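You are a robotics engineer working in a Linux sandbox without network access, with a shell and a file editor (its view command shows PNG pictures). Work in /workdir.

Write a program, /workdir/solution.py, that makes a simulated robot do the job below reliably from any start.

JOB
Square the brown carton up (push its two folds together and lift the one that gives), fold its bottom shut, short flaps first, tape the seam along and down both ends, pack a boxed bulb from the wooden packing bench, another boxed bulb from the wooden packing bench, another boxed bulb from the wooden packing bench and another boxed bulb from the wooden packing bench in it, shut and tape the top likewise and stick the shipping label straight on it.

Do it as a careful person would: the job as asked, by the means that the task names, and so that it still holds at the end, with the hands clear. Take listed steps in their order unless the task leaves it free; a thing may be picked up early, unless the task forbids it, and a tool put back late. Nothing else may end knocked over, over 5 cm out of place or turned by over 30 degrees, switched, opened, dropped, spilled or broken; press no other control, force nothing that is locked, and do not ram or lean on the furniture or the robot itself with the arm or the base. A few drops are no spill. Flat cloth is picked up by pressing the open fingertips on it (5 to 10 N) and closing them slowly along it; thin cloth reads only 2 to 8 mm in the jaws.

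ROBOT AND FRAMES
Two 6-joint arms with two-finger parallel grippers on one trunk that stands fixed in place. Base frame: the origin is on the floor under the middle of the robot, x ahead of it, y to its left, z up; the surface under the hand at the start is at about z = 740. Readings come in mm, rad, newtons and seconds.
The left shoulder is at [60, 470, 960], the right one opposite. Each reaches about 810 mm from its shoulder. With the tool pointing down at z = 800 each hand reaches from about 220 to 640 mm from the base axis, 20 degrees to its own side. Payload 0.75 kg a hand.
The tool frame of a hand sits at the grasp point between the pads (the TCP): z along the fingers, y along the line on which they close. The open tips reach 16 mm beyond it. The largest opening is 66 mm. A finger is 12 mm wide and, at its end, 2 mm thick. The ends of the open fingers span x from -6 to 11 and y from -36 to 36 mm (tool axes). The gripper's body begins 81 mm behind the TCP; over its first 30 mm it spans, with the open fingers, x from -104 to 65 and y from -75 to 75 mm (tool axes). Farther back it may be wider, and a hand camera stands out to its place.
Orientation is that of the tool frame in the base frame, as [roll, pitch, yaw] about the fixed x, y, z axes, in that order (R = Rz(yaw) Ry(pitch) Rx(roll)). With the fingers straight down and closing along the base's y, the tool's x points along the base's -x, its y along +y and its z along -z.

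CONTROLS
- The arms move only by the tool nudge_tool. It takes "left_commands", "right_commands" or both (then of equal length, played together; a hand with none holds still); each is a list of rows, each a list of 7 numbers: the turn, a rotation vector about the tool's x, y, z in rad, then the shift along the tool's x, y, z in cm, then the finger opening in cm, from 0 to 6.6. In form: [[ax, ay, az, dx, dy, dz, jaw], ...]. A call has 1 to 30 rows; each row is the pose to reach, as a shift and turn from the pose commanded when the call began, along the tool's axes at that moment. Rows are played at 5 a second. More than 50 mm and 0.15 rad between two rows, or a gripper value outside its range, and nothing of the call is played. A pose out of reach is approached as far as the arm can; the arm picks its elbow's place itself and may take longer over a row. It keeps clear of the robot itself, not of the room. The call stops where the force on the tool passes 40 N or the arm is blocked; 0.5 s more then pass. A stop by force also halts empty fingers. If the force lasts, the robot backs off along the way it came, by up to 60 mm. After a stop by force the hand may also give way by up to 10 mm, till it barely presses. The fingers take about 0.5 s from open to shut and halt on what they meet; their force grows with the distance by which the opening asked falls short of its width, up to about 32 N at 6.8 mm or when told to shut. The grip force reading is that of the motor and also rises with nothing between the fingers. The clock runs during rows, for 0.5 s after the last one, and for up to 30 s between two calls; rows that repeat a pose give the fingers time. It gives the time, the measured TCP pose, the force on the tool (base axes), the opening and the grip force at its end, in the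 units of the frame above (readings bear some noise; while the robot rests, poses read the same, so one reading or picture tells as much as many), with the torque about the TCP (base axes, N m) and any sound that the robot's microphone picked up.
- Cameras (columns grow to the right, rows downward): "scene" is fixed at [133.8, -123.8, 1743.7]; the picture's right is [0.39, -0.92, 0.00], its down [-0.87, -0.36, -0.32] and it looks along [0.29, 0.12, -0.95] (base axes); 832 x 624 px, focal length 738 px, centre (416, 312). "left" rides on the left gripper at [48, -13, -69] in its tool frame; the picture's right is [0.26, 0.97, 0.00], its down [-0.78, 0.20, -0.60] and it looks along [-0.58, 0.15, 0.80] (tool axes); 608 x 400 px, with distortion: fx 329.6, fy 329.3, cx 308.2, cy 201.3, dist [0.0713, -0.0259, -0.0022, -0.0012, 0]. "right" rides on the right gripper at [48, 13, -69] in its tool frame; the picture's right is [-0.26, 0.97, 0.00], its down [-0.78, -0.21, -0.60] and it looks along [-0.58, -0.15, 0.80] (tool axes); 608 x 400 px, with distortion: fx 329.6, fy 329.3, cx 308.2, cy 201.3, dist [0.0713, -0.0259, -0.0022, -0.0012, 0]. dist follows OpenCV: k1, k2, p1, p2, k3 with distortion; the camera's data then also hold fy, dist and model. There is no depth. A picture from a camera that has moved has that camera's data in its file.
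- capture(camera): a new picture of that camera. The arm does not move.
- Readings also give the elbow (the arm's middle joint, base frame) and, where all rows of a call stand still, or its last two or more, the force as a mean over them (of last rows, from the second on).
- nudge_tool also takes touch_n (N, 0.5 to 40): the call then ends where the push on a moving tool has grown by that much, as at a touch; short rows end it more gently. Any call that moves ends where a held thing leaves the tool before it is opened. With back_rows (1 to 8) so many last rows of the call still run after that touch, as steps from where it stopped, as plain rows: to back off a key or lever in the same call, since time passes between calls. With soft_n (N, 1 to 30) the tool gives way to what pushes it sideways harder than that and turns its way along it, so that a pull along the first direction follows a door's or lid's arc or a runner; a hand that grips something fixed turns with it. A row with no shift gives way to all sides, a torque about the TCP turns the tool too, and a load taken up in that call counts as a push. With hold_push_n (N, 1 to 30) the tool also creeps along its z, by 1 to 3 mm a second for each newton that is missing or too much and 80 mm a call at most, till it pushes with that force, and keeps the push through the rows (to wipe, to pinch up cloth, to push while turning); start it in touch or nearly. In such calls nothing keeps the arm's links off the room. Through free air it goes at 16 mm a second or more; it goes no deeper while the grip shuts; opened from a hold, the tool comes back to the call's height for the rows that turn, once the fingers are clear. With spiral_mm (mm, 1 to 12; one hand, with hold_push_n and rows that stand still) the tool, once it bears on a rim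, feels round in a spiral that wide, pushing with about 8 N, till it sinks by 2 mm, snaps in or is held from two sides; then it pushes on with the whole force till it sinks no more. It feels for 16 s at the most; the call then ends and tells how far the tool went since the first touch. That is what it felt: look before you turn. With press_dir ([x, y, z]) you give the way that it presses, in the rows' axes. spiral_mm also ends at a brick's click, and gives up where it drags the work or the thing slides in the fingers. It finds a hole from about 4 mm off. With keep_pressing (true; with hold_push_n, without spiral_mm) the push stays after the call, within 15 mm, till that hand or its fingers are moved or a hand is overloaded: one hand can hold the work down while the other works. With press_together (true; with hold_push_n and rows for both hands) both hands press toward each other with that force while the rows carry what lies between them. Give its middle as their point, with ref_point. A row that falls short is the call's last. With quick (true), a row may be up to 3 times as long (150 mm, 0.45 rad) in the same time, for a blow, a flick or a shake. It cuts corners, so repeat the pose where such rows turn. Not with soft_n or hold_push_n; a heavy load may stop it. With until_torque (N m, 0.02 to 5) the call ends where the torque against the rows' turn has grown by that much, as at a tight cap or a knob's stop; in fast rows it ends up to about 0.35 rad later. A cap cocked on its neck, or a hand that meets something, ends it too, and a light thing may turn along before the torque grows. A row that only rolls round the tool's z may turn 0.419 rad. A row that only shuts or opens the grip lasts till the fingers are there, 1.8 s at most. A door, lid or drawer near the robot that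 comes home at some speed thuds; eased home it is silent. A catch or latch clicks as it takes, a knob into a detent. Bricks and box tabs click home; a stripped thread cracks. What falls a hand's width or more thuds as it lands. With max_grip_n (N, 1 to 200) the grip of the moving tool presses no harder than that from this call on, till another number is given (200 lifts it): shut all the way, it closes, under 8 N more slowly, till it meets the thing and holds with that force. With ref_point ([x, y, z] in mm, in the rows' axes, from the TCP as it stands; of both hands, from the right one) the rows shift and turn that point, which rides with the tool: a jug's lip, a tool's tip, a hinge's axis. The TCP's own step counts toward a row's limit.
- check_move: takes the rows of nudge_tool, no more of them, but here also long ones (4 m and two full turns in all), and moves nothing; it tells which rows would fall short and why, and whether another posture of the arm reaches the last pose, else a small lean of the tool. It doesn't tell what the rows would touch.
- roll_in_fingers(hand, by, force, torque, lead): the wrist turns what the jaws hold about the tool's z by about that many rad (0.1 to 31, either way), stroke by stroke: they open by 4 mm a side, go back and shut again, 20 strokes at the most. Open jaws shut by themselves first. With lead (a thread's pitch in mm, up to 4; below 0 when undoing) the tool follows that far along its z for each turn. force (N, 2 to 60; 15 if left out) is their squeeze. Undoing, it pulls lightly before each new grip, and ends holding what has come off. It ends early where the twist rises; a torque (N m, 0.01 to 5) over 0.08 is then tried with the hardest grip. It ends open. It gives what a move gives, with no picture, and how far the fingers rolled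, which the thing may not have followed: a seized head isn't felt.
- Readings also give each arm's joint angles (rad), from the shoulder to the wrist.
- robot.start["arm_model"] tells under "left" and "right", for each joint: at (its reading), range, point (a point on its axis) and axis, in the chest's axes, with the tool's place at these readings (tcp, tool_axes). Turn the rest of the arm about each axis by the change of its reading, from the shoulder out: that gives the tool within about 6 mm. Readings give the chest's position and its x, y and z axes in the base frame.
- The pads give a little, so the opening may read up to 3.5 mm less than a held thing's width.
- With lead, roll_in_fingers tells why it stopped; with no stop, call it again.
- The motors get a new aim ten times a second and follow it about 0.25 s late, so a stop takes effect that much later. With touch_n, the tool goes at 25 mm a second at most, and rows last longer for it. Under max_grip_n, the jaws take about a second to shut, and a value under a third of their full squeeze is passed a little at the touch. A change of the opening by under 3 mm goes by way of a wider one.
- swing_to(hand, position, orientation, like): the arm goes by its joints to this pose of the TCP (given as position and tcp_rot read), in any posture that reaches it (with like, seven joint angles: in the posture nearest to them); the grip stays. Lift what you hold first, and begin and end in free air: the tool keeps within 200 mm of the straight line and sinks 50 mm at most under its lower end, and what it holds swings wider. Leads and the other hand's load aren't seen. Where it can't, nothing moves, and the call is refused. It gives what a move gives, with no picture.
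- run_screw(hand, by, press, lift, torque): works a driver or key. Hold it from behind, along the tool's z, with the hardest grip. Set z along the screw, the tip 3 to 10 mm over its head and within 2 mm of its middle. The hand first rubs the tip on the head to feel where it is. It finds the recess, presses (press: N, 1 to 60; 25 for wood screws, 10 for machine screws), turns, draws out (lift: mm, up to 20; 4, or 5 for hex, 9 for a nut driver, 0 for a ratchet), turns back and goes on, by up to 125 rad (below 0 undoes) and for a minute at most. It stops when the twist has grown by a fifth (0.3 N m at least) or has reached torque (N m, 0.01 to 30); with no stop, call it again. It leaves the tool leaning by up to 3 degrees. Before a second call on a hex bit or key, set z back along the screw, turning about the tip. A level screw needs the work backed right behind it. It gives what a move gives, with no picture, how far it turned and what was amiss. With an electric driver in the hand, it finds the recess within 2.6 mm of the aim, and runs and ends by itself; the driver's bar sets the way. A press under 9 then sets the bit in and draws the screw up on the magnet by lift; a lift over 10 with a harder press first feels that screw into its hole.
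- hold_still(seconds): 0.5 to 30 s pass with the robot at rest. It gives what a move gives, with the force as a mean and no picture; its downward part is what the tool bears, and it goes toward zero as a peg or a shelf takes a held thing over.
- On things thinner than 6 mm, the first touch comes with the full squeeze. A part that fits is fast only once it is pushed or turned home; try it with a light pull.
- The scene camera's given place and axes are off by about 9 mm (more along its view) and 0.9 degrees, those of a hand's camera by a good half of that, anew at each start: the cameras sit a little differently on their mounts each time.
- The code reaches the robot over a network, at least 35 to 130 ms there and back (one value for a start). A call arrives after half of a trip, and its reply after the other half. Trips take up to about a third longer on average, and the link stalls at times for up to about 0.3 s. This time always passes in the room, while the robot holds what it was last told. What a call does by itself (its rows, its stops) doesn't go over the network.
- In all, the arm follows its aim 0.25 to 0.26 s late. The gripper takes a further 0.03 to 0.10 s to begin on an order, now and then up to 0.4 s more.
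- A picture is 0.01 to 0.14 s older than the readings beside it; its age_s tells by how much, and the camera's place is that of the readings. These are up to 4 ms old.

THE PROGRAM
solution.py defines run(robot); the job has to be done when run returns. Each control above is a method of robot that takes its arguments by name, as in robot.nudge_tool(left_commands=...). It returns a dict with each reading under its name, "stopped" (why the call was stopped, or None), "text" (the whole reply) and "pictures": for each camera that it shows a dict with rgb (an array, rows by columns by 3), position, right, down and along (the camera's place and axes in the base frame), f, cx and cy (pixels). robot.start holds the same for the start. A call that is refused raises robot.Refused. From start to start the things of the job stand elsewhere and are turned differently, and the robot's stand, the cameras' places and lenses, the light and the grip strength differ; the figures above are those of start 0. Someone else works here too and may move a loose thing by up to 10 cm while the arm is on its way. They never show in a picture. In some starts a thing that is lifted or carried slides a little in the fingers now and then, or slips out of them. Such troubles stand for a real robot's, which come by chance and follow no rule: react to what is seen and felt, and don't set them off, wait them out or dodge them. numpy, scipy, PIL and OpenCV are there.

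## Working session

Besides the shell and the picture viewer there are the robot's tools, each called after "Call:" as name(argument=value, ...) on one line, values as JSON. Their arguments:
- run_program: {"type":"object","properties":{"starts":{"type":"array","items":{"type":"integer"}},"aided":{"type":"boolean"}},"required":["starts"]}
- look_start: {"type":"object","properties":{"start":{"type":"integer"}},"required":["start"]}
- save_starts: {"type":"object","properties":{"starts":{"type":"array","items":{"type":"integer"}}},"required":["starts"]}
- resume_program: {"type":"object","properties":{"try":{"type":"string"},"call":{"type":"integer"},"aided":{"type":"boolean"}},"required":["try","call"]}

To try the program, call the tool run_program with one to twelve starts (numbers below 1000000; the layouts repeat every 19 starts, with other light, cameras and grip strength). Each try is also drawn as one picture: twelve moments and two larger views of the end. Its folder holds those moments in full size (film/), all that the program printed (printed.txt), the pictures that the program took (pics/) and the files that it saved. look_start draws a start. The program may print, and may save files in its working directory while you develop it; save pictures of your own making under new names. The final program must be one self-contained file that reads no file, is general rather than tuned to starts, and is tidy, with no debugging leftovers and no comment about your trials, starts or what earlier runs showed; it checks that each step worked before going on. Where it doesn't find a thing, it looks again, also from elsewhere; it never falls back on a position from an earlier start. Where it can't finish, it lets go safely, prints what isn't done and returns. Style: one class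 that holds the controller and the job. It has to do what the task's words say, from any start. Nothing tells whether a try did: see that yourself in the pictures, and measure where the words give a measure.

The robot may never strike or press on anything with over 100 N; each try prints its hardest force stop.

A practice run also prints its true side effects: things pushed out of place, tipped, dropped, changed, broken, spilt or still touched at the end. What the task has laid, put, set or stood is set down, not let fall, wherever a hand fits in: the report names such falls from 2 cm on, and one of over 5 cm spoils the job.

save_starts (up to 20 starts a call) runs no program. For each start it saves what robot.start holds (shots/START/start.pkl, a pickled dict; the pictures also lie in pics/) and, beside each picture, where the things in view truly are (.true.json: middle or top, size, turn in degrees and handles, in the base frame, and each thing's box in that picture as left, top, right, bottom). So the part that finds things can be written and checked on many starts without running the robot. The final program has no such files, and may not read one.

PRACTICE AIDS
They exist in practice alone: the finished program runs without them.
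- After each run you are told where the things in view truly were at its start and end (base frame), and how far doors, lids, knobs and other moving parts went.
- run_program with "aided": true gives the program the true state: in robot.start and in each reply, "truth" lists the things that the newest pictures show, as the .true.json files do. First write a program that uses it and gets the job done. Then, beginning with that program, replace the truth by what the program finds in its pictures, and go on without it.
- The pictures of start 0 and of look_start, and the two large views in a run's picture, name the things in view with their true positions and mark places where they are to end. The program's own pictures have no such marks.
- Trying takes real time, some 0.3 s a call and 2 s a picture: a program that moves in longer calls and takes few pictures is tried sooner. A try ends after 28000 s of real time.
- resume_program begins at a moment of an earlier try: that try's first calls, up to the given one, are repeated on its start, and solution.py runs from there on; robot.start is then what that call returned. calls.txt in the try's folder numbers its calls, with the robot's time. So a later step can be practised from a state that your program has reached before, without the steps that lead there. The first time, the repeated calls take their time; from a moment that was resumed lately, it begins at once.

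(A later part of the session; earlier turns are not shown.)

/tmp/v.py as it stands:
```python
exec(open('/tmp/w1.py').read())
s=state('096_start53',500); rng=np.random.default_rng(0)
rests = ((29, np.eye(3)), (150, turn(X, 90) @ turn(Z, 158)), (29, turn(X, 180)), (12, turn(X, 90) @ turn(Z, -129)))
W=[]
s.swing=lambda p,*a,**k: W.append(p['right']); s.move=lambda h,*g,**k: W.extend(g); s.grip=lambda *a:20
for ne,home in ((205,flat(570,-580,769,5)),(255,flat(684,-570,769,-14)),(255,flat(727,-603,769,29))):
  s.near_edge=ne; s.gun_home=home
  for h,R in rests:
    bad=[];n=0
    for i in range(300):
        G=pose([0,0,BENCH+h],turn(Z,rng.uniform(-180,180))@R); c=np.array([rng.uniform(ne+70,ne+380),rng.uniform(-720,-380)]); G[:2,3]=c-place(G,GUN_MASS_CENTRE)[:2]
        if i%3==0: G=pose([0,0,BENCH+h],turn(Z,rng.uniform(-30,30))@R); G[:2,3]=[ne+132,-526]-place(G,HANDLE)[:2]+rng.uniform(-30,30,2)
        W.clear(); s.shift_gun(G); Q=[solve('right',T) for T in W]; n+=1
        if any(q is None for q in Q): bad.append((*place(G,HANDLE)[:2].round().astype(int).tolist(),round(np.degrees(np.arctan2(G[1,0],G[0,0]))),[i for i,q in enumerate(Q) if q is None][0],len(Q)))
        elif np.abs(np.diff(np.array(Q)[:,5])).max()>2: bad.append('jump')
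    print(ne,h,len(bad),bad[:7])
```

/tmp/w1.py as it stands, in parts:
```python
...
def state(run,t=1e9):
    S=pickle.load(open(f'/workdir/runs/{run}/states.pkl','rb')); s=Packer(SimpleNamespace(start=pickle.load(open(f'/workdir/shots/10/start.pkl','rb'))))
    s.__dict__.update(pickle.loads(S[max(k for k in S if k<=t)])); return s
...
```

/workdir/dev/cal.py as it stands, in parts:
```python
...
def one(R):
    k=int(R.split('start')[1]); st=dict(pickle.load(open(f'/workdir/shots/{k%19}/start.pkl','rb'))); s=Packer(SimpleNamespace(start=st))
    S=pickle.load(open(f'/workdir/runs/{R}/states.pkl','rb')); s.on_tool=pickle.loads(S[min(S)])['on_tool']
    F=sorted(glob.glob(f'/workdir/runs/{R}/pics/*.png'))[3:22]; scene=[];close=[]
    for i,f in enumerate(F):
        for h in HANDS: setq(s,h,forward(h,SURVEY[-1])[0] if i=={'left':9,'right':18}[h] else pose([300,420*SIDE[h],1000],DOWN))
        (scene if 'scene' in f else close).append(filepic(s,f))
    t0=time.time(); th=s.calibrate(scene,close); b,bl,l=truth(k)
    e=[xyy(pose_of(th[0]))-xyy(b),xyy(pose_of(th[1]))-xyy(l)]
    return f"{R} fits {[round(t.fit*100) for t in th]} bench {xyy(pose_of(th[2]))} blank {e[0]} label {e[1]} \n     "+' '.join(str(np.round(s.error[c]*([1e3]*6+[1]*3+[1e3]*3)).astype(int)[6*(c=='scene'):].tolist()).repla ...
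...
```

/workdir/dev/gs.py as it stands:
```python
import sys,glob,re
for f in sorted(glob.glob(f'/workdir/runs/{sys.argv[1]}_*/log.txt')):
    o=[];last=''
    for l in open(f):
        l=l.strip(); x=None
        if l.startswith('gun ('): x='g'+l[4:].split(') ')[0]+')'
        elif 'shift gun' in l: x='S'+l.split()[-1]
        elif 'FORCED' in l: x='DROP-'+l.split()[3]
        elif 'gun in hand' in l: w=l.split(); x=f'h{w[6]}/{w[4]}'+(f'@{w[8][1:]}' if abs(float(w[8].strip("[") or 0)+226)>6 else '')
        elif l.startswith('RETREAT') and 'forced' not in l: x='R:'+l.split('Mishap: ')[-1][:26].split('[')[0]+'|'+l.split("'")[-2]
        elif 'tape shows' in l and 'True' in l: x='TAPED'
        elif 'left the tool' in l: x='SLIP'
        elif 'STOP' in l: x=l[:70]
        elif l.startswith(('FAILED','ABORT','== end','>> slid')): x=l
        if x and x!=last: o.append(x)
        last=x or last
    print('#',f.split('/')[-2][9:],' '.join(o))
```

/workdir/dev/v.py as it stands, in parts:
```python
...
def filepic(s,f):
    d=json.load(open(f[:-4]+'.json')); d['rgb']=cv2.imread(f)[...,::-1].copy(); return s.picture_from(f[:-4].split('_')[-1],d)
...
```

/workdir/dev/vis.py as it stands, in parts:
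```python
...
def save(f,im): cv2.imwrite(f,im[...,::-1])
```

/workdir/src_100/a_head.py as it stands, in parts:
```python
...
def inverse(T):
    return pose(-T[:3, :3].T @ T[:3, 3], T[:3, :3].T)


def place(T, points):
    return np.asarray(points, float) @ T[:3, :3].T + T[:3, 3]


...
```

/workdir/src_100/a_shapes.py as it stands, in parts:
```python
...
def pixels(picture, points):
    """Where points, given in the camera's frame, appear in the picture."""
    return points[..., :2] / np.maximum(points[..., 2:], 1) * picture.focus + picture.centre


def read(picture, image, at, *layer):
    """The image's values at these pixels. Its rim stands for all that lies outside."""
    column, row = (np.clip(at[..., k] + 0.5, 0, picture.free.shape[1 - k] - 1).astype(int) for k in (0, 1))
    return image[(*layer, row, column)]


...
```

```bash
cd /workdir; cat src/d_job.py
```

```text
    # ------------------------------------------------------------------ places on the bench

    def park(self, *hands):
        self.swing({h: pose([300, 420 * SIDE[h], 1000], DOWN) for h in hands or HANDS})

    def work_spot(self, height):
        """Where both hands reach all round the carton."""
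        return flat(max(378, self.near_edge + 128), min(15, self.left_end - 352), BENCH + height, 0)

    def station(self, height):
        """Where the gun can reach down both ends of the carton."""
        return flat(0.55 * self.near_edge + 247, -215, BENCH + height, 46)

    # ------------------------------------------------------------------ the bulbs

    def around_bulb(self, index):
        """What a hand has to keep clear of at a bulb: the label's feeder, the carton and the other bulbs."""
        boxes = [(self.label @ pose([8, 0, -38]), [66, 60, 38])]
        if self.folds is not None:
            boxes.append((self.carton, HALF + FLAP * Z))
        return boxes + [(bulb, BULB) for k, bulb in self.bulbs.items() if k != index]

    def plan_bulb_grasp(self, index, leans):
        """The plainest way in reach to take a bulb: the tool's pose, its hold, and the jaw.

        A hand that is twisted or tilted a little against the bulb turns it into line as it shuts.
        """
        ways = []
        hands = [(61, 0, 0), *product([OPEN], (0, 12, -12), (0, 14, -14))]
        sides = [turn(X, 90 * k) for k in range(4)] if on_end(self.bulbs[index]) else [np.eye(3), turn(Z, 180)]
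        for (lean, back), side, (jaw, twist, tilt) in product(leans, sides, hands):
            hold = bulb_grasp(lean, back)
            grasp = self.bulbs[index] @ pose(R=side) @ pose(hold[2, 3] * Z, turn(Z, twist) @ turn(X, tilt))
            grasp = grasp @ shifted(hold, -hold[2, 3] * Z)
            angles = [solve("left", shifted(grasp, up * Z), 0.08) for up in (0, 75)]
            if all(q is not None and q[4] > 0.25 for q in angles):
                room = clearance(place(grasp, hand_outline(jaw)), self.around_bulb(index))
                cost = lean + 2 * abs(twist) + 2 * abs(tilt) + 5 * grasp[:2, 0].sum() - 6 * min(room, 9) - jaw
                ways.append((cost, grasp, hold, jaw))
        if not ways:
            raise Mishap("a bulb is out of reach")
        return min(ways, key=lambda way: way[0])[1:]

    def pick_bulb(self, index, leans):
        grasp, hold, jaw = self.plan_bulb_grasp(index, leans)
        self.swing({"left": shifted(grasp, 75 * Z)}, OPEN)
        seen = self.confirm(bulb_thing(self.bulbs[index], KNOWN), "left")
        grasp, self.bulbs[index] = seen @ inverse(self.bulbs[index]) @ grasp, seen
        self.move("left", goal(shifted(grasp, 45 * Z), jaw=jaw), speed=90)
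        self.move("left", grasp, speed=90, touch_n=18)
        self.grip("left", 0, 8)
        self.check_bulb()
        self.taken_from = grasp
        under_label = 22 - clearance(place(seen, BULB_ROOM * 0.8), [(self.label, [*LABEL, 100])])
        away = -np.clip(under_label, 0, 25) * self.label[:3, 0]
        self.move("left", shifted(grasp, away + 14 * Z), shifted(grasp, away + 75 * Z), speed=120)
        return hold

    def check_bulb(self):
        if not 42 < self.opening("left") < 56:
            raise Mishap("the bulb is not in the fingers")

    def release_bulb(self, jaw):
        self.check_bulb()
        if self.miss("left")[2] > 14:
            raise Mishap("something is under the bulb")
        self.grip("left", jaw)
        self.taken_from = None

    def set_down(self, grasp):
        self.swing({"left": shifted(grasp, 75 * Z)})
        self.move("left", shifted(grasp, 12 * Z), speed=120)
        self.move("left", grasp, speed=30)
        self.release_bulb(62)
        self.move("left", shifted(grasp, 75 * Z))

    def set_aside(self, index):
        """Lay a bulb in a row at the bench's left end, out of the carton's way."""
        slots = [flat(max(275, self.near_edge + 36) + 73 * k, min(380, self.left_end - 52), BENCH + BULB[2], 90)
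                 for k in range(4)]
        free = [slot for slot in slots if clearance(place(slot, BULB_ROOM), self.around_bulb(index)) > 0]
        if not free:
            raise Mishap("there is no room for a bulb")
        leans = [(lean, back) for lean in range(0, 36, 7) for back in (lean / 2, 22)]
        hold = self.pick_bulb(index, [(44, 26), (50, 26)] if on_end(self.bulbs[index]) else leans)
        self.set_down(free[0] @ pose(R=turn(Z, 180)) @ hold)
        self.bulbs[index] = free[0]
        self.bulbs[index] = self.confirm(bulb_thing(free[0], KNOWN), "left")

    def clear_bulb(self, index):
        if self.again:
            self.look_for_bulbs()
        self.set_aside(index)

    def pack_bulb(self, index, end, side):
        """Set a bulb down in one quarter of the carton, the hand tilted to stay between the flaps."""
        if self.again:
            self.look_for_bulbs()
            if on_end(self.bulbs[index]) or self.bulbs[index][1, 3] < self.left_end - 130:
                self.set_aside(index)
        tilt = 15
        hold = self.pick_bulb(index, [(20 if end < 0 else 0, 8)])
        rest = FLOOR + BULB[2] * (cos(tilt) + sin(tilt))

        def inside(y, z, lean=0):
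            R = turn(X, -lean) @ turn(Y, -side * tilt) @ turn(Z, end * 90)
            return self.carton @ pose([side * 32, y, z], R) @ hold

        way = [inside(50, 195, 15), inside(end * 54, 85), inside(end * 54, rest + 12)]
        self.move("left", shifted(self.aimed("left"), 150 * Z))
        self.swing({"left": way[0]})
        self.unmoved()
        self.move("left", *way[1:], speed=80)
        self.move("left", inside(end * 54, rest - 1), speed=30)
        self.release_bulb(OPEN)
        del self.bulbs[index]
        self.move("left", *way[::-1], speed=100)
        self.move("left", shifted(way[0], 150 * Y))

    # ------------------------------------------------------------------ squaring the carton up

    def on_fold(self, hand, blank, gap=0, force=0, up=0):
        """The goal of a hand whose shut fingertips stand on the bench against its fold of the blank."""
        side = SIDE[hand]
        lean = 42 if hand == "left" else -12
        R = aim([0, -sin(lean), -cos(lean)], -X)
        return goal(blank @ tips_at([0, side * (203.5 + gap), 1 + up], R), -side * force * blank[:3, 1], 0)

    def blank_spot(self):
        """Where both hands reach the folds of the blank, and its flaps stay short of the label."""
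        label = place(self.label, sheet(-LABEL[0], 0, -LABEL[1], LABEL[1]))[:, 0].min()
        return flat(min(max(385, self.near_edge + 140), label - 158), min(-110, self.left_end - 470), BENCH, 0)

    def drag_blank(self):
        """Slide the blank into the clear under the right hand's fingertips."""
        def pressing(blank, up=0, force=0):
            return goal(blank @ tips_at([0, 0, 11 + up], DOWN), -force * Z, OPEN)

        self.swing({"right": pressing(self.blank, 70)[0]}, OPEN)
        self.unmoved()
        self.move("right", pressing(self.blank, 14), speed=100)
        self.move("right", pressing(self.blank), pressing(self.blank, force=12), speed=30)
        self.blank = self.blank_spot()
        self.move("right", pressing(self.blank, force=12), speed=60, spin=0.2)
        self.move("right", pressing(self.blank), pressing(self.blank, 70), speed=80)

    def square(self):
        """Take the blank between its folds, set it straight, and raise it to a tube.

        The squeeze only opens it if the left fingertip meets its fold right between the two layers.
        """
        lying, blank = self.blank, self.blank_spot()

        def folds(blank, gap=0, force=0, up=0):
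            return lambda h: self.on_fold(h, blank, gap, force, up)

        def balked():
            """How much farther apart the hands stand than they were aimed."""
            return self.miss("left")[1] - self.miss("right")[1]

        def raised(angle, force, inward=0):
            """The right hand's goal at the fold that swings up about the lower layer's crease."""
            R = turn(Y, -np.interp(angle, [30, 85], [0, 28])) @ turn(X, np.interp(angle, [20, 85], [12, -18])) @ DOWN
            fold = np.array([0, inward - 40 - 160 * cos(angle), 7 + 160 * sin(angle)])
            return goal(blank @ pose(fold - R @ [0, 7, 4], R), force, 0)

        def across(angle, force):
            force = force * unit([0, 240 + 160 * cos(angle), -160 * sin(angle)])
            return {"left": self.on_fold("left", blank, 0, force[1], bench + np.interp(angle, [12, 24], [1.3, -0.5])),
                    "right": raised(angle, force - Z, np.interp(angle, [25, 50], [spare, 0]))}

        self.swing({h: folds(lying, 16, up=90)(h)[0] for h in HANDS}, 0)
        self.unmoved()
        self.together(folds(lying, 16, up=12), speed=100)
        self.together(folds(lying, 14), speed=25)
        for gap in range(8, -3, -2):
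            self.together(folds(lying, gap), speed=25)
            if balked() > 5:
                break
        self.together(folds(lying, gap, 4), folds(blank, gap, 4), speed=60, spin=0.15)
        spare = -2 * gap - balked()
        self.together(folds(blank, gap + 9, up=2), folds(blank, gap + 9, up=-2.5), speed=20)
        bench = self.miss("left")[2] - 2.5
        self.together(folds(blank, gap + 9, up=bench + 1.3), speed=20)
        self.doubts = [thing(blank_shape, blank)]
        self.carton, self.folds = blank @ pose([0, 80, HALF[0] + 2], turn(Y, -90)), np.array([4.0, 0, 0, 0, 0, 0])
        self.follow([across(*stage) for stage in ((2.5, 0), (2.5, 6), (9, 8), (11, 24), (17, 14), (28, 8))], speed=20)
        if balked() > 6:
            self.follow([across(angle, 6) for angle in (20, 10, 3)], speed=40)
            raise Mishap("the blank does not open")
        self.follow([across(angle, 9) for angle in range(40, 91, 10)], speed=45)
        self.follow([{"left": self.on_fold("left", blank, up=bench), "right": raised(92, [0, 4, -10])}])
        self.move("left", self.on_fold("left", blank, 30, up=10), self.on_fold("left", blank, 100, up=130), speed=90)
        self.move("right", *[raised(angle, [0, 3, np.interp(angle, [90, 130], [-10, -6])])
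                             for angle in range(100, 131, 10)], speed=50)
        self.wait(3)
        self.move("right", *[raised(angle, [0, 0, -2]) for angle in range(120, 69, -10)], speed=60)
        self.move("right", shifted(self.aimed("right"), [0, -60, 50]))

    # ------------------------------------------------------------------ moving the carton

    def on_end_wall(self, hand, carton, hold, pitch, gap, force):
        """The goal of a hand whose open fingertips press on its end wall of the carton."""
        spot, lean, camera = hold
        out = SIDE[hand] * Y
        R = aim(-out * cos(pitch) - lean * sin(pitch), camera * lean)
        point = spot + out * (HALF[1] + CARD / 2 + 6 * sin(pitch) + gap)
        return goal(carton @ tips_at(point, R), carton[:3, :3] @ -out * force, OPEN)

    def carry(self, path, hold, pitches):
        """Clamp the carton between the hands by its end walls and take it along a path of poses.

        Each hand takes the first of the pitches, a pair for the start and the end, that it can reach with.
        """
        def holding(hand, pair, stop, gap=0, force=0, up=0):
            return self.on_end_wall(hand, shifted(path[stop], up * Z), hold, np.linspace(*pair, len(path))[stop], gap, force)

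        def hands(*stage, **more):
            return lambda h: holding(h, chosen[h], *stage, **more)

        stages = [(0, 35, 0, 70), *[(stop, 0) for stop in range(len(path))], (-1, 35, 0, 70)]
        chosen = {h: max(pitches, key=lambda pair: all(solve(h, holding(h, pair, *stage)[0], 0.1) is not None for stage in stages))
                  for h in HANDS}
        self.swing({h: hands(0, 35, up=70)(h)[0] for h in HANDS}, jaw=OPEN)
        self.unmoved()
        self.together(hands(0, 20))
        self.together(hands(0, 2), hands(0, 0, SQUEEZE), speed=40)
        self.carton = path[-1]
        self.together(*[hands(stop, 0, SQUEEZE) for stop in range(1, len(path) - 1)], speed=100, spin=0.45)
        self.together(hands(-1, 0, SQUEEZE, -2), hands(-1, 0, 0, -1), hands(-1, 15), speed=30)
        self.together(hands(-1, 20), hands(-1, 35, up=70))

    def carton_level(self):
        """How the carton is turned, leaving aside its yaw."""
        return turn(Z, -yaw_of(self.carton)) @ self.carton[:3, :3]

    def shift_carton(self, to):
        start, up = self.carton, self.carton_level()[2]
        path = [shifted(blend(start, to, t), 14 * Z) for t in np.linspace(0, 1, 5)]
        self.carry([start, *path, to], (32 * up, up, -1), [(62, 62), (50, 62), (40, 62), (30, 62)])

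    def roll_carton(self, below, above):
        """Give the carton a quarter turn away from the robot, in the air, and take it to the work spot.

        below and above tell how far it extends from its middle along its own z.
        """
        start, level = self.carton, self.carton_level()
        corners = np.array([[x, 0, z] for x in (-HALF[0] - 2, HALF[0] + 2) for z in (-below, above)])
        end = turned = self.work_spot(0) @ pose(R=turn(Y, 90) @ level)
        spot, lean, pitches = 21 * unit(Z - X), unit(Z - X), [(32, 48), (24, 48), (16, 48)]
        if below == above:
            # An untaped tube would shear shut unless both fingertips of a hand lie across its wall.
            spot, lean, pitches = 25 * Z, -X, [(20, 20), (12, 20), (28, 20)]
            turned = shifted(end, min(self.blank_spot()[0, 3] - end[0, 3], 0) * X)

        def standing(carton, room):
            return shifted(carton, (BENCH + room - place(carton, corners)[:, 2].min()) * Z)

        path = [start, *[standing(blend(start, turned, t), 18) for t in np.linspace(0, 1, 10)], standing(end, 18), standing(end, 0)]
        self.carry(path, (level.T @ spot, level.T @ lean, 1), pitches)

    # ------------------------------------------------------------------ the flaps

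    def at_rim(self, hand, tip, far, roll=0, pitch=25, push=(0, 0, 0), jaw=OPEN):
        """The goal with one fingertip at tip (x, outward, above the short flaps' crease).

        The other finger lies on the carton's far (1) or near (-1) side of it, or rolled over it.
        """
        along = np.array([0, -SIDE[hand] * cos(pitch), -sin(pitch)])
        Q = turn(along, far * SIDE[hand] * roll)
        middle = np.array([tip[0], SIDE[hand] * tip[1], tip[2] + HALF[2] - 4]) + Q @ X * far * jaw / 2
        return goal(self.carton @ tips_at(middle, Q @ aim(along, Z)), self.carton[:3, :3] @ push, jaw)

    def crease_flap(self, far):
        """Hold both short flaps down with one finger each and wrap a long flap over with the others."""
        def both(tip, roll=0, down=0, jaw=OPEN):
            return {h: self.at_rim(h, tip, far, roll, push=(0, 0, -down), jaw=jaw) for h in HANDS}

        def folding(angle):
            r = np.interp(angle, [30, 110], [62, 38])
            tip = far * 48, HALF[1] - r * sin(angle) + 4 * cos(angle), r * cos(angle) + 3 * sin(angle)
            return both(tip, down=np.interp(angle, [60, 110], [0, 4]))

        def wrapping(roll, jaw=OPEN):
            return both((far * (42 - roll / 5), 82, 8 * sin(roll) - 10), roll, 4, jaw)

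        self.swing({h: g[0] for h, g in both((far * 48, 185, 85)).items()}, OPEN)
        self.unmoved()
        if far < 0:
            self.follow([both((far * 48, 145, 55))])
            self.follow([folding(angle) for angle in range(0, 111, 10)], speed=60)
        else:
            self.follow([both((far * 48, 170, 55)), both((far * 48, 82, 30)), both((far * 46, 82, -8), down=4)], speed=80)
        self.follow([wrapping(25), wrapping(50)], spin=0.5)
        self.play([wrapping(min(54 + 4.2 * k, 92), 61 - 5 * (k // 2)) for k in range(18)], max_grip_n=12)
        self.wait(5)
        self.play([wrapping(92, jaw) for jaw in np.repeat((30, 42, 54, OPEN), 2)], max_grip_n=200)
        self.follow([both((far * 22, 86, 24), 92), both((far * 22, 175, 36), 92), both((far * 22, 190, 70), 45)], speed=100)
        self.folds[[2 + (far > 0), 4, 5]] = 36, 75, 75

    def press_flaps(self):
        """Press both long flaps flat for a while, so that they stay well over."""
        def pressing(hand, angle):
            far, r = -SIDE[hand], np.interp(angle, [30, 90], [62, 50])
            tip = far * (82 - r * sin(angle) + 3 * cos(angle)), 4, 4 + r * cos(angle) + 2 * sin(angle)
            force = np.interp(angle, [30, 60, 80, 90], [0, 5, 6, 10])
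            return self.at_rim(hand, tip, far, pitch=45, push=-force * np.array([far * cos(angle), 0, sin(angle)]))

        def over(x, y):
            return lambda h: self.at_rim(h, (-SIDE[h] * x, y, 110), -SIDE[h], pitch=45)

        self.swing({h: over(75, 150)(h)[0] for h in HANDS}, OPEN)
        self.unmoved()
        self.together(over(75, 4), lambda h: pressing(h, 10))
        self.follow([{h: pressing(h, angle) for h in HANDS} for angle in range(20, 91, 10)], speed=50)
        self.wait(5)
        self.together(lambda h: pressing(h, 60), over(55, 10), over(55, 150), speed=120)
        self.folds[2:4] = 50

    def spread_flaps(self):
        """Bend the long flaps outward, so that the hand fits in between them."""
        def inside(x, z, out=0, force=0):
            def make(hand):
                side = SIDE[hand]
                R = aim([0, -side * cos(50), -sin(50)], -Z)
                return goal(self.carton @ tips_at([side * x, side * out, z], R), self.carton[:3, 0] * side * force, 0)
            return make

        self.swing({h: inside(55, 175, 120)(h)[0] for h in HANDS}, 0)
        self.unmoved()
        self.together(inside(55, 165), inside(55, 120))
        self.together(*[inside(HALF[0] + 62 * sin(angle) - 5 * cos(angle), HALF[2] + 62 * cos(angle) + 3 * sin(angle),
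                               force=angle / 30) for angle in range(0, 56, 11)], speed=50)
        self.wait(3)
        self.together(inside(95, 122), inside(70, 170), inside(60, 180, 120), speed=100)
        self.folds[2:4] = -20
```

```bash
cd /workdir; for f in runs/0[89]*/log.txt runs/100*/log.txt; do grep -B1 -A1 "(right hand): the held thing left" $f | grep RETREAT | sed "s|.*stopped ||; s|:[0-9]*||g; s|'||g; s|, follow.*||; s|^|$(echo $f | cut -d/ -f2) |"; done; cat /tmp/w1.py | cut -c1-200; cat src/t2.py; cat src/t3.py; grep -n "def gun_shape" -A32 src/a_shapes.py; grep -n "def on_edge" -A4 src/a_shapes.py
```

```text
085_start2 [tape, fetch_gun, take_gun, move, move
085_start9 [tape, run_tape, roll, move, move
091_start20 [tape, put_gun_back, swing
091_start26 [tape, run_tape, roll, move, move
091_start29 [tape, fetch_gun, settle_gun, swing
091_start34 [tape, fetch_gun, settle_gun, swing
094_start12 [settle_gun, swing
094_start12 [settle_gun, swing
096_start50 [tape, fetch_gun, take_gun, move, move
096_start51 [tape, put_gun_back, move, move
096_start52 [tape, fetch_gun, take_gun, move, move
096_start52 [tape, run_tape, roll, move, move
096_start53 [tape, fetch_gun, take_gun, move, move
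096_start54 [tape, fetch_gun, settle_gun, swing
096_start64 [tape, fetch_gun, take_gun, move, move
096_start64 [tape, fetch_gun, put_gun_back, move, move
098_start53 [take_gun, move, move
099_start59 [tape, fetch_gun, take_gun, mv, move, move
099_start72 [tape, fetch_gun, take_gun, mv, move, move
100_start102 [tape, put_gun_back, swing
100_start106 [tape, put_gun_back, move, move
100_start108 [tape, fetch_gun, settle_gun, swing
100_start109 [tape, put_gun_back, move, move
exec(open('/workdir/dev/v.py').read())
def state(run,t=1e9):
    S=pickle.load(open(f'/workdir/runs/{run}/states.pkl','rb')); s=Packer(SimpleNamespace(start=pickle.load(open(f'/workdir/shots/10/start.pkl','rb'))))
    s.__dict__.update(pickle.loads(S[max(k for k in S if k<=t)])); return s
def pic(s,run,n): return develop(filepic(s,glob.glob(f'/workdir/runs/{run}/pics/{n:03d}_*.png')[0]))
def nums(R,c): return [int(os.path.basename(f)[:3]) for f in sorted(glob.glob(f'/workdir/runs/{R}/pics/*{c}.png'))]
RESUME=None; UNTIL=11; MAXRETREAT=14
def go(s):
    rng=np.random.default_rng(int(abs(s.reply['left_position'][0]*1000+s.reply['right_position'][1]*77)))
    plan=list(rng.permutation(['lift','shown','beside','arc']))[:3]+[rng.choice(['back','down','down','withdrawn'])]
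    say('plan',plan); move,swing=Dev.move,Dev.swing
    def drop(s):
        say('   >> FORCED DROP',plan.pop(0),f0(s.tool('right')[:3,3]))
        try: Packer.grip(s,'right',OPEN)
        except Mishap: pass
        s.wait(1); raise Mishap('forced drop')
    def mv(s,hand,*g,**k):
        fn=sys._getframe(1).f_code.co_name; p=plan[0] if plan and hand=='right' and not MOCK else None
        if p=='arc' and fn=='take_gun' and len(g)>4: move(s,hand,*g[:int(rng.integers(4,7))],**k); drop(s)
        if p=='down' and fn=='put_gun_back' and len(g)>4: move(s,hand,*g[:int(rng.integers(1,3))],**k); drop(s)
        move(s,hand,*g,**k)
        if p=='lift' and fn=='take_gun' and len(g)==2 or p=='withdrawn' and fn=='withdraw_gun': drop(s)
    def sw(s,poses,*a,**k):
        swing(s,poses,*a,**k); fn=sys._getframe(1).f_code.co_name; p=plan[0] if plan and 'right' in poses and not MOCK else None
        if (p,fn) in(('shown','settle_gun'),('beside','fetch_gun')) or p=='back' and fn=='put_gun_back': drop(s)
    Dev.move,Dev.swing=mv,sw
    s.run()
RESUME='096_start53'; UNTIL=99; MAXRETREAT=9
def go(s):
    s.capture('scene')
    shown = pose([s.near_edge + 190, -520, BENCH + 50], aim(turn(Z, -25) @ -X, -Z))
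    def at(h,tilt):
        return shown@pose(HANDLE,turn(Z,tilt))@pose(-HANDLE)@gun_grasp(h)
    def meas(tag):
        s.swing({'right':shown@gun_grasp(GUN_HANG)},pace=.7); s.capture('left'); say(' -',tag); s.held,fit=s.measure_gun()
    for along in (-7,-14,-7,-14,7):
        say('== along',along,round(s.reply['time']))
        HANDLE[0]+=along
        def f(): s.take_gun(s.gun_in_place(),9); s.settle_gun(); s.put_gun_back()
        s.attempt('x',f)
        HANDLE[0]-=along
70:def gun_shape():
71-    roll = circle(-104.5, 60.7, 24.3, 54.3) + circle(-104.5, 60.7, 25, 38.3) + circle(0, 0, 25, 10.5)
72-    red = spots(RED, (-124, -104, -84), (40, 60, 80), 26) + spots(RED, range(-285, -170, 12), (34,), 15)
73-    return roll + block([64.5, 9.7, 14.4], [-228.5, 34, 0]), red
74-
75-
76-def overturned_gun_shape():
77-    colours = spots(RED, range(-285, -195, 12), (34,), -15) + spots(WHITE, range(-170, -79, 18), (25, 55), -29)
78-    return lines(*GUN_PLATE) + block([47, 9.7, 14.4], [-246, 34, 0]), colours
79-
80-
81-def standing_gun_shape():
82-    rim = lines(*[[-104.5 + 54.3 * cos(a), 60.7 + 54.3 * sin(a), 24.3] for a in range(200, 341, 20)])
83-    red = [(x, 24, z, RED) for x in range(-285, -170, 16) for z in (-8, 8)]
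84-    return rim + lines([-184, 16, -28], [-49, 2, -28]) + block([64.5, 9.7, 14.4], [-228.5, 34, 0]), red
85-
86-
87-def on_edge(gun):
88-    return abs(gun[2, 2]) < 0.5
89-
90-
91-def gun_thing(T, spread=FLAT):
92-    if on_edge(T):
93-        return thing(standing_gun_shape, T, np.add(spread, (0, 0, 6, 0.05, 0.05, 0)))
94-    return thing(gun_shape if T[2, 2] > 0 else overturned_gun_shape, T, spread)
95-
96-
97-def held_gun_shape(*grasp):
98-    """The gun in the tool's frame."""
99-    T = inverse(gun_grasp(*grasp))
100-    quads, red = map(np.array, gun_shape())
101-    return place(T, quads), np.c_[place(T, red[:, :3]), red[:, 3]]
102-
87:def on_edge(gun):
88-    return abs(gun[2, 2]) < 0.5
89-
90-
91-def gun_thing(T, spread=FLAT):
```

```bash
cd /workdir; for r in 085_start9 091_start26 096_start52; do echo "## $r"; grep -A1 -B5 "(right hand): the held thing left" runs/$r/log.txt | grep -B6 -A0 "run_tape" | cut -c1-170 | tail -8; python3 dev/gs.py ${r:0:3} | grep "^# ${r:9} " | cut -c1-900; done
```

```text
## 085_start9
   T: btf=1 carton[295 -232 876]y-38t90 fbf=70 lbf=90 lw=89
   feel [-9.9 -2.4 -8.5] along -220.0 true roller [17 -96 2] hang,pry [82 -7]
   T: fbf=75
   feel [-6.3  1.  -9.2] along -212.2 true roller [19 -95 -5] hang,pry [82 -6]
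t655.2 roll:1366 r [279 -94 1148] e[16 -15 -6] F[0 1 1] j4.9
   STOP stopped in row 23 (right hand): the held thing left the tool; the commanded pose is now the measured one
RETREAT <run_path>.Mishap: the arm was stopped ['tape:1435', 'run_tape:1397', 'roll:1366', 'move:1778', 'move:602', 'follow:599', 'play:1708', 'play:575']
## 091_start26
   feel [  1.4 -30.6  18.1] along -222.6 true roller [25 70 71] hang,pry [77 -2]
   feel [  2.1 -31.3  19.1] along -222.6 true roller [24 65 70] hang,pry [77 -3]
   feel [  1.4 -32.9  17.5] along -222.6 true roller [24 68 70] hang,pry [78 -2]
   feel [  2.9 -34.3  18.4] along -222.6 true roller [24 67 70] hang,pry [77 -1]
t926.9 roll:1380 r [476 -306 1202] e[1 -3 4] F[1 1 1] j7.6
   STOP stopped in row 11 (right hand): the held thing left the tool; the commanded pose is now the measured one
RETREAT <run_path>.Mishap: the arm was stopped ['tape:1461', 'run_tape:1431', 'roll:1380', 'move:1811', 'move:602', 'follow:599', 'play:1735', 'play:575']
## 096_start52
--
   feel [ -8.5 -10.3 -10.8] along -231.0 
   feel [-7.5 -6.9 -8.1] along -223.2 
   feel [-8.5 -4.1 -9.2] along -217.6 
   feel [-5.9 -0.  -9. ] along -209.8 
t799.7 run_tape:1530 r [289 -103 1146] e[22 -21 -6] F[2 3 2] j0.0
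   STOP stopped in row 7 (right hand): the held thing left the tool; the commanded pose is now the measured one
RETREAT <run_path>.Mishap: the arm was stopped ['tape:1580', 'run_tape:1530', 'roll:1482', 'move:1940', 'move:623', 'follow:620', 'play:1855', 'play:597']
# 52 R:the bulb is not in the fin|check_bulb:1043 R:the blank does not open |square:1172 g(618 -539 4)) SLIP R:the arm was stopped |play:597 g(619 -556 4)) h72.7/0.88 SLIP R:the arm was stopped |play:597 R:the tape gun is not to be |find_gun:932 FAILED tape the bottomTraceback (most recent call last):
  File "/workdir/dev/gs.py", line 10, in <module>
    elif l.startswith('RETREAT') and 'forced' not in l: x='R:'+l.split('Mishap: ')[-1][:26].split('[')[0]+'|'+l.split("'")[-2]
                                                                                                              ~~~~~~~~~~~~^^^^
IndexError: list index out of range
Traceback (most recent call last):
  File "/workdir/dev/gs.py", line 10, in <module>
    elif l.startswith('RETREAT') and 'forced' not in l: x='R:'+l.split('Mishap: ')[-1][:26].split('[')[0]+'|'+l.split("'")[-2]
                                                                                                              ~~~~~~~~~~~~^^^^
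IndexError: list index out of range
```

```bash
cd /workdir; python3 dev/gs.py 099 | cut -c1-1100 | grep -E "^# (58|71|72) "; for r in 100_start106 100_start109 096_start51; do grep -B9 "(right hand): the held thing left" runs/$r/log.txt | cut -c1-170 | tail -10; done; cat dev/call.sh
```

```text
# 58 g(727 -603 29) h70.1/0.92 DROP-beside g(365 -340 157) S1.0 g(576 -563 38) S1.0 g(725 -601 30) DROP-shown g(470 -417 -13) S0.0 g(686 -585 -55) S0.0 R:a pose is out of reach |play:583 g(686 -584 -56) S0.0 R:a pose is out of reach |play:583 g(685 -583 -54) S0.0 R:a pose is out of reach |play:583 g(686 -583 -54) S0.0 R:a pose is out of reach |play:583 g(687 -585 -56) S0.0 R:a pose is out of reach |play:583 FAILED tape the bottom
# 71 g(617 -538 5) h76.7/0.92 DROP-beside g(407 -524 57) S0.0 g(547 -561 -63) S-0.0 g(584 -513 -87) S-0.0 g(594 -673 -22) S1.0 g(619 -542 4) DROP-shown g(618 -646 -4) S1.0 g(619 -543 4) DROP-lift g(515 -712 -169) S-0.0 g(584 -508 -90) S-0.0 g(593 -670 -21) S1.0 g(620 -543 4) h78.3/0.88 h65.7/0.87 DROP-withdrawn TAPED g(392 -628 -30) S-1.0 R:a pose is out of reach |swing:633 g(392 -628 -30) S-1.0 R:a pose is out of reach |swing:633 g(386 -623 -30) S-1.0 R:a pose is out of reach |swing:633 g(386 -624 -30) S-1.0 R:a pose is out of reach |swing:633 g(387 -624 -30) S-1.0 R:a pose is out of reach |swing:633 g(392 -628 -30) S-1.0 R:a pose is out of reach |swing:633 g(392 -628 -30) S-1.0 R:a pose is out of reach |swing:633 FAILED put the tape gun back
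# 72 R:it is not where it was |confirm:867 g(570 -579 5) DROP-lift g(453 -736 -174) S-0.0 g(535 -550 -83) S0.0 g(549 -715 -20) S1.0 g(570 -580 5) SLIP R:the arm was stopped |play:597 g(575 -576 6) DROP-shown R:the tape gun is not to be |find_gun:944 FAILED tape the bottom
   hold [-2 2 0] z 66.7 F [1 0 24]
   feel [-3.  -5.8 -0.8] along -228.1 
   feel [-1.3 -6.8 -0.8] along -227.7 
   feel [ 3.  -3.1  5.9] along -227.5 
   feel [ 3.6 -3.8  7. ] along -227.5 
   feel [ 4.1 -1.8  5.1] along -227.5 
   >> heard: snap, rip, snap run_tape:1576
   grip right 23.4 11.7
t1398.0 put_gun_back:1598 r [488 -561 920] e[64 25 156] F[-3 0 -1] j15.5
   STOP stopped in row 9 (right hand): the held thing left the tool; the commanded pose is now the measured one
   hold [-1 1 0] z 68.3 F [-1 2 23]
   feel [-3.6 -6.8  1.2] along -225.5 
   feel [-2.1 -7.4 -0.2] along -227.6 
   feel [ 4.3 -4.4  6.3] along -227.9 
   feel [ 4.2 -4.7  8. ] along -227.9 
   feel [ 4.1 -1.8  3.7] along -227.9 
   >> heard: snap, rip, snap run_tape:1576
   grip right 25.5 11.7
t1398.8 put_gun_back:1598 r [461 -517 924] e[73 5 160] F[-2 0 0] j21.6
   STOP stopped in row 8 (right hand): the held thing left the tool; the commanded pose is now the measured one
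   roller [ 7.7 73.5] True believed [  5.2 -59.7  64.5] hang 73.1 
   hold [-2 1 0] z 68.7 F [0 0 23]
   feel [-1.5 -3.7  0.7] along -217.9 
   feel [-2.5 -6.4 -0.3] along -218.9 
   feel [0.6 2.  3.1] along -218.9 
   feel [0.4 1.9 4. ] along -218.9 
   >> heard: snap run_tape:1540
   grip right 22.0 9.2
t652.1 put_gun_back:1562 r [461 -480 920] e[-18 4 154] F[-2 0 0] j17.7
   STOP stopped in row 14 (right hand): the held thing left the tool; the commanded pose is now the measured one
#!/bin/bash
# call.sh NNN_startK step -> call number at which that step begins
cd /workdir/runs/$1; t=$(grep -E "^== $2 " log.txt | tail -1 | awk '{print $NF}'); awk -v t=$t '$2<=t+0.05 && $4!="capture"{n=$0} END{print n}' calls.txt
```

```bash
cd /workdir; grep -h "heard" runs/100_start10?/log.txt | sed 's/:[0-9]*$//' | sort | uniq -c; for r in 100 101 103 104 105 106 107 109; do echo -n "$r: "; grep -E "heard: snap|grip right 2[0-9.]* (8|9|1[0-2])\." runs/100_start$r/log.txt | sed 's/   >> heard: //; s/ run_tape:/@/; s/   grip right /j/' | tr '\n' '|'; echo; done; ls runs/100_start106/film | tail -4; cat dev/m.py
```

```text
     15    >> heard: snap run_tape
      1    >> heard: snap withdraw_gun
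      8    >> heard: snap, rip run_tape
      5    >> heard: snap, rip, rip run_tape
      3    >> heard: snap, rip, snap run_tape
      2    >> heard: snap, rip, snap, rip run_tape
100: j24.4 9.5|j22.0 10.0|snap, rip@1575|snap@1576|j22.0 10.5|j22.0 10.0|snap, rip@1553|snap, rip, rip@1554|snap, rip, snap, rip@1575|snap@1576|j22.4 10.7|
101: j21.9 8.5|snap@1576|j21.9 9.5|j21.9 8.4|snap@1576|j22.2 8.8|
103: snap@1574|snap@1576|j21.8 10.1|j21.8 9.7|j21.8 9.8|j21.8 9.7|snap, rip@1553|snap, rip, rip@1554|snap, rip, snap@1576|j22.6 10.7|
104: j21.9 8.3|j21.9 8.8|snap@1576|j22.1 8.6|j21.9 8.3|j21.9 9.3|snap@1576|j22.7 9.1|
105: j23.5 9.1|j22.0 10.3|snap, rip@1575|snap@1576|j22.0 10.6|j23.8 9.0|snap, rip@1553|snap, rip, rip@1554|snap, rip, snap, rip@1575|snap@1576|j22.3 10.9|
106: j21.8 10.0|j21.8 9.2|snap@1574|snap withdraw_gun:1586|j22.3 10.2|j21.8 10.1|j21.8 10.7|snap, rip@1553|snap, rip, rip@1554|snap, rip, snap@1576|j23.4 11.7|
107: j21.9 8.0|snap@1576|j22.2 8.8|j21.9 8.1|snap@1576|j22.2 9.0|
109: j22.0 10.5|snap, rip@1575|snap@1576|j23.3 9.8|j22.4 9.4|j22.0 10.8|snap, rip@1553|snap, rip, rip@1554|snap, rip, snap@1576|j25.5 11.7|
08_1154s.png
09_1217s.png
10_1418s.png
11_1624s.png
#!/usr/bin/env python3
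import sys,glob,os
from PIL import Image, ImageDraw
# m.py run cols scale crop|- ids... (ids: number, 'all', 'scene', 'left', 'right', or a file name in the run)
run,cols,sc,crop=sys.argv[1],int(sys.argv[2]),float(sys.argv[3]),sys.argv[4]
d=sorted(glob.glob(f'/workdir/runs/{run}*'))[0] if run!='last' else sorted(glob.glob('/workdir/runs/*'))[-1]
if os.path.exists('/tmp/m.png'): os.remove('/tmp/m.png')
fs=[]
for i in sys.argv[5:]:
    if i.isdigit(): fs+=glob.glob(f'{d}/pics/{int(i):03d}_*.png')
    elif i=='all': fs+=sorted(glob.glob(f'{d}/pics/*.png'))
    elif i in('scene','left','right'): fs+=sorted(glob.glob(f'{d}/pics/*{i}.png'))
    else: fs+=sorted(glob.glob(f'{d}/{i}'))
ims=[]
for f in fs:
    im=Image.open(f).convert('RGB')
    if f.endswith(('_left.png','_right.png')): im=im.rotate(180)
    elif crop!='-': im=im.crop(tuple(int(x) for x in crop.split(',')))
    im=im.resize((int(im.width*sc),int(im.height*sc)),Image.LANCZOS)
    ImageDraw.Draw(im).text((3,3),f.split('/')[-1],fill=(255,255,0)); ims.append(im)
w=max(i.width for i in ims); h=max(i.height for i in ims)
W=Image.new('RGB',(w*min(cols,len(ims)),h*((len(ims)+cols-1)//cols)))
for j,im in enumerate(ims): W.paste(im,((j%cols)*w,(j//cols)*h))
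W.save('/tmp/m.png'); print(W.size)
```

```bash
cd /workdir; for n in 1553 1554 1574 1575 1576; do sed -n ${n}p solution.py | cut -c1-170; done; grep -h "heard" runs/096_start*/log.txt | sed 's/   >> heard: //' | sort | uniq -c; grep -n "rip" runs/100_start109/calls.txt | head -3; ls runs/100_start109; ls runs/100_start109/pics | tail -32 | grep png | tr '\n' ' '
```

```text
        feel(-end - r, low, 92, *on_far)
        roll((-end - r, TOP - 14, 90, *on_far), (-end - r, TOP - 2, 80, *on_far))
        feel(end + r, TOP - 24, 50, *on_near)
        roll((end + r, TOP - 32, 43, *on_near), (end + r, low, 40, *on_near))
        roll((end + r, low, 60, (-4.5, 0), 1), spin=0.2)
      1 snap run_tape:1538
     10 snap run_tape:1540
      1 snap withdraw_gun:1550
      1 snap, rip run_tape:1517
      2 snap, rip run_tape:1539
      1 snap, rip, rip run_tape:1518
      1 snap, rip, snap run_tape:1540
      1 snap, rip, snap, rip, snap, rip, snap run_tape:1540
      2 thud 
calls.txt
film
film.png
log.txt
pics
printed.txt
solution.py
states.pkl
617_left.png 620_left.png 644_right.png 663_left.png 664_right.png 665_scene.png 668_left.png 677_scene.png 711_left.png 712_right.png 713_scene.png 716_right.png 719_right.png 730_right.png 741_right.png 751_right.png 
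```

View /workdir/runs/100_start109/film.png

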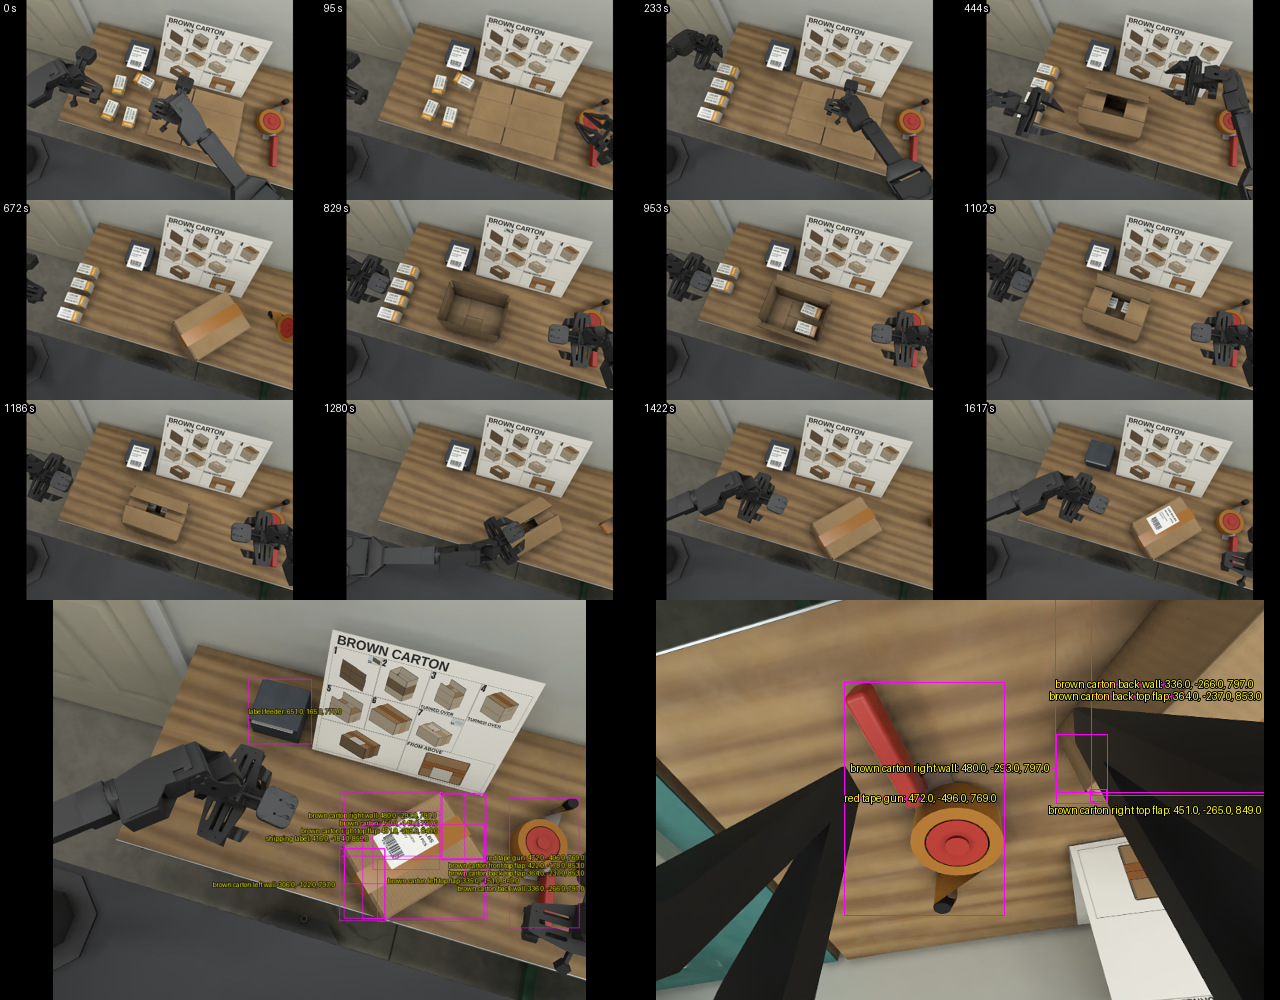

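```bash
cd /workdir; cat > /tmp/ends.py <<'E'
import sys
exec(open('/tmp/w1.py').read())
import re
rows=[]
for R in sys.argv[1:]:
    log=open(f'/workdir/runs/{R}/log.txt').read()
    T={int(m[1]):float(m[2]) for m in re.finditer(r'^== (\d+) .* ([\d.]+)$',log,re.M)}
    calls=[l.split() for l in open(f'/workdir/runs/{R}/calls.txt') if l[0].isdigit() or l[0]==' ']
    row=[]
    for step in (11,24):
        if step not in T: continue
        s=state(R,T[step]+.01)
        caps=[c for c in calls if len(c)>3 and c[3]=='capture']
        k=sum(float(c[1])<=T[step]+.05 for c in caps)
        files=sorted(glob.glob(f'/workdir/runs/{R}/pics/*.png'),key=lambda f:int(os.path.basename(f).split('_')[0]))
        files=[f for f in files if not os.path.basename(f).startswith('000')]
        for f in files[k-3:k-1]:
            p=filepic(s,f); side=1 if 'left' in f else -1
            g=np.stack(np.meshgrid(np.arange(-60,60,.75),[0],np.arange(70,-62,-.75)),-1)[0].transpose(1,0,2)
            g[...,1]=side*122
            px=pixels(p,place(inverse(p.pose),place(s.carton,g.reshape(-1,3)))).reshape(*g.shape[:2],2).astype(np.float32)
            im=cv2.remap(p.rgb,px[...,0],px[...,1],cv2.INTER_LINEAR); im=np.clip((im.astype(float)/np.percentile(im,97))*235,0,255).astype(np.uint8)
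            cv2.putText(im,R[9:]+' '+('b' if step==11 else 't')+('N' if side>0 else 'F'),(2,172),0,.4,(255,255,0)); row.append(im)
    while len(row)<4: row.append(row[0]*0)
    rows.append(np.hstack(row))
if len(rows)%2: rows.append(rows[0]*0)
from PIL import Image
Image.fromarray(np.vstack([np.hstack(rows[i:i+2]) for i in range(0,len(rows),2)])).save('/tmp/m.png')
E
head -3 runs/100_start109/calls.txt; python3 /tmp/ends.py 100_start{100,101,103,104,105,106,107,109}
```

```text
1 0.8 s swing_to
2 1.6 s swing_to
3 5.5 s nudge_tool
```

View /tmp/m.png

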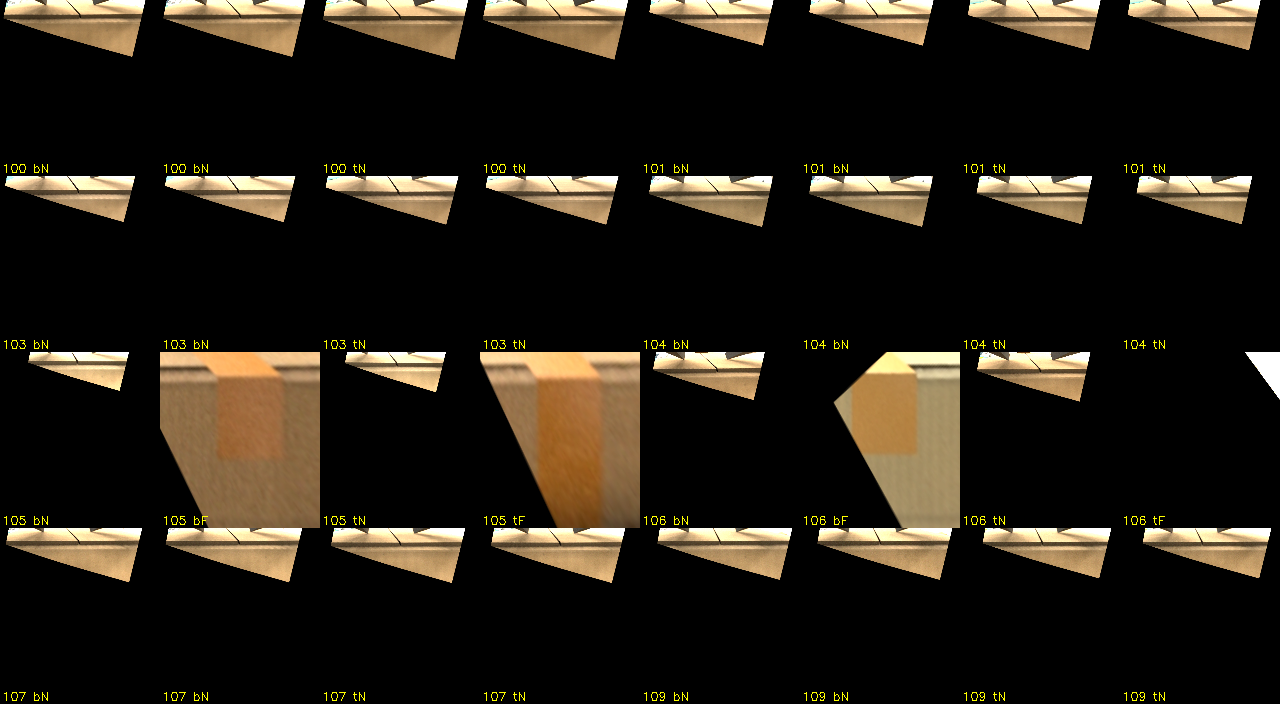

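```bash
cd /workdir; python3 - <<'E'
s=open('/tmp/ends.py').read()
a=s.index("        caps=[c"); b=s.index("            p=filepic")
s=s[:a]+"""        files=sorted(glob.glob(f'/workdir/runs/{R}/pics/*.png'),key=lambda f:int(os.path.basename(f).split('_')[0]))
        w=''.join(os.path.basename(f).split('_')[1][0] for f in files)
        ks=[m.end() for m in re.finditer(r'sllllr[rl]*?lrs',w)]
        k=ks[0 if step==11 else -1]
        for f in files[k-3:k-1]:
"""+s[b:]
open('/tmp/ends.py','w').write(s)
E
cp /tmp/ends.py dev/ends.py; cp /tmp/w1.py dev/w1.py; python3 /tmp/ends.py 100_start{100,101,103,104,105,106,107,109}
```

```text
(no output)
```

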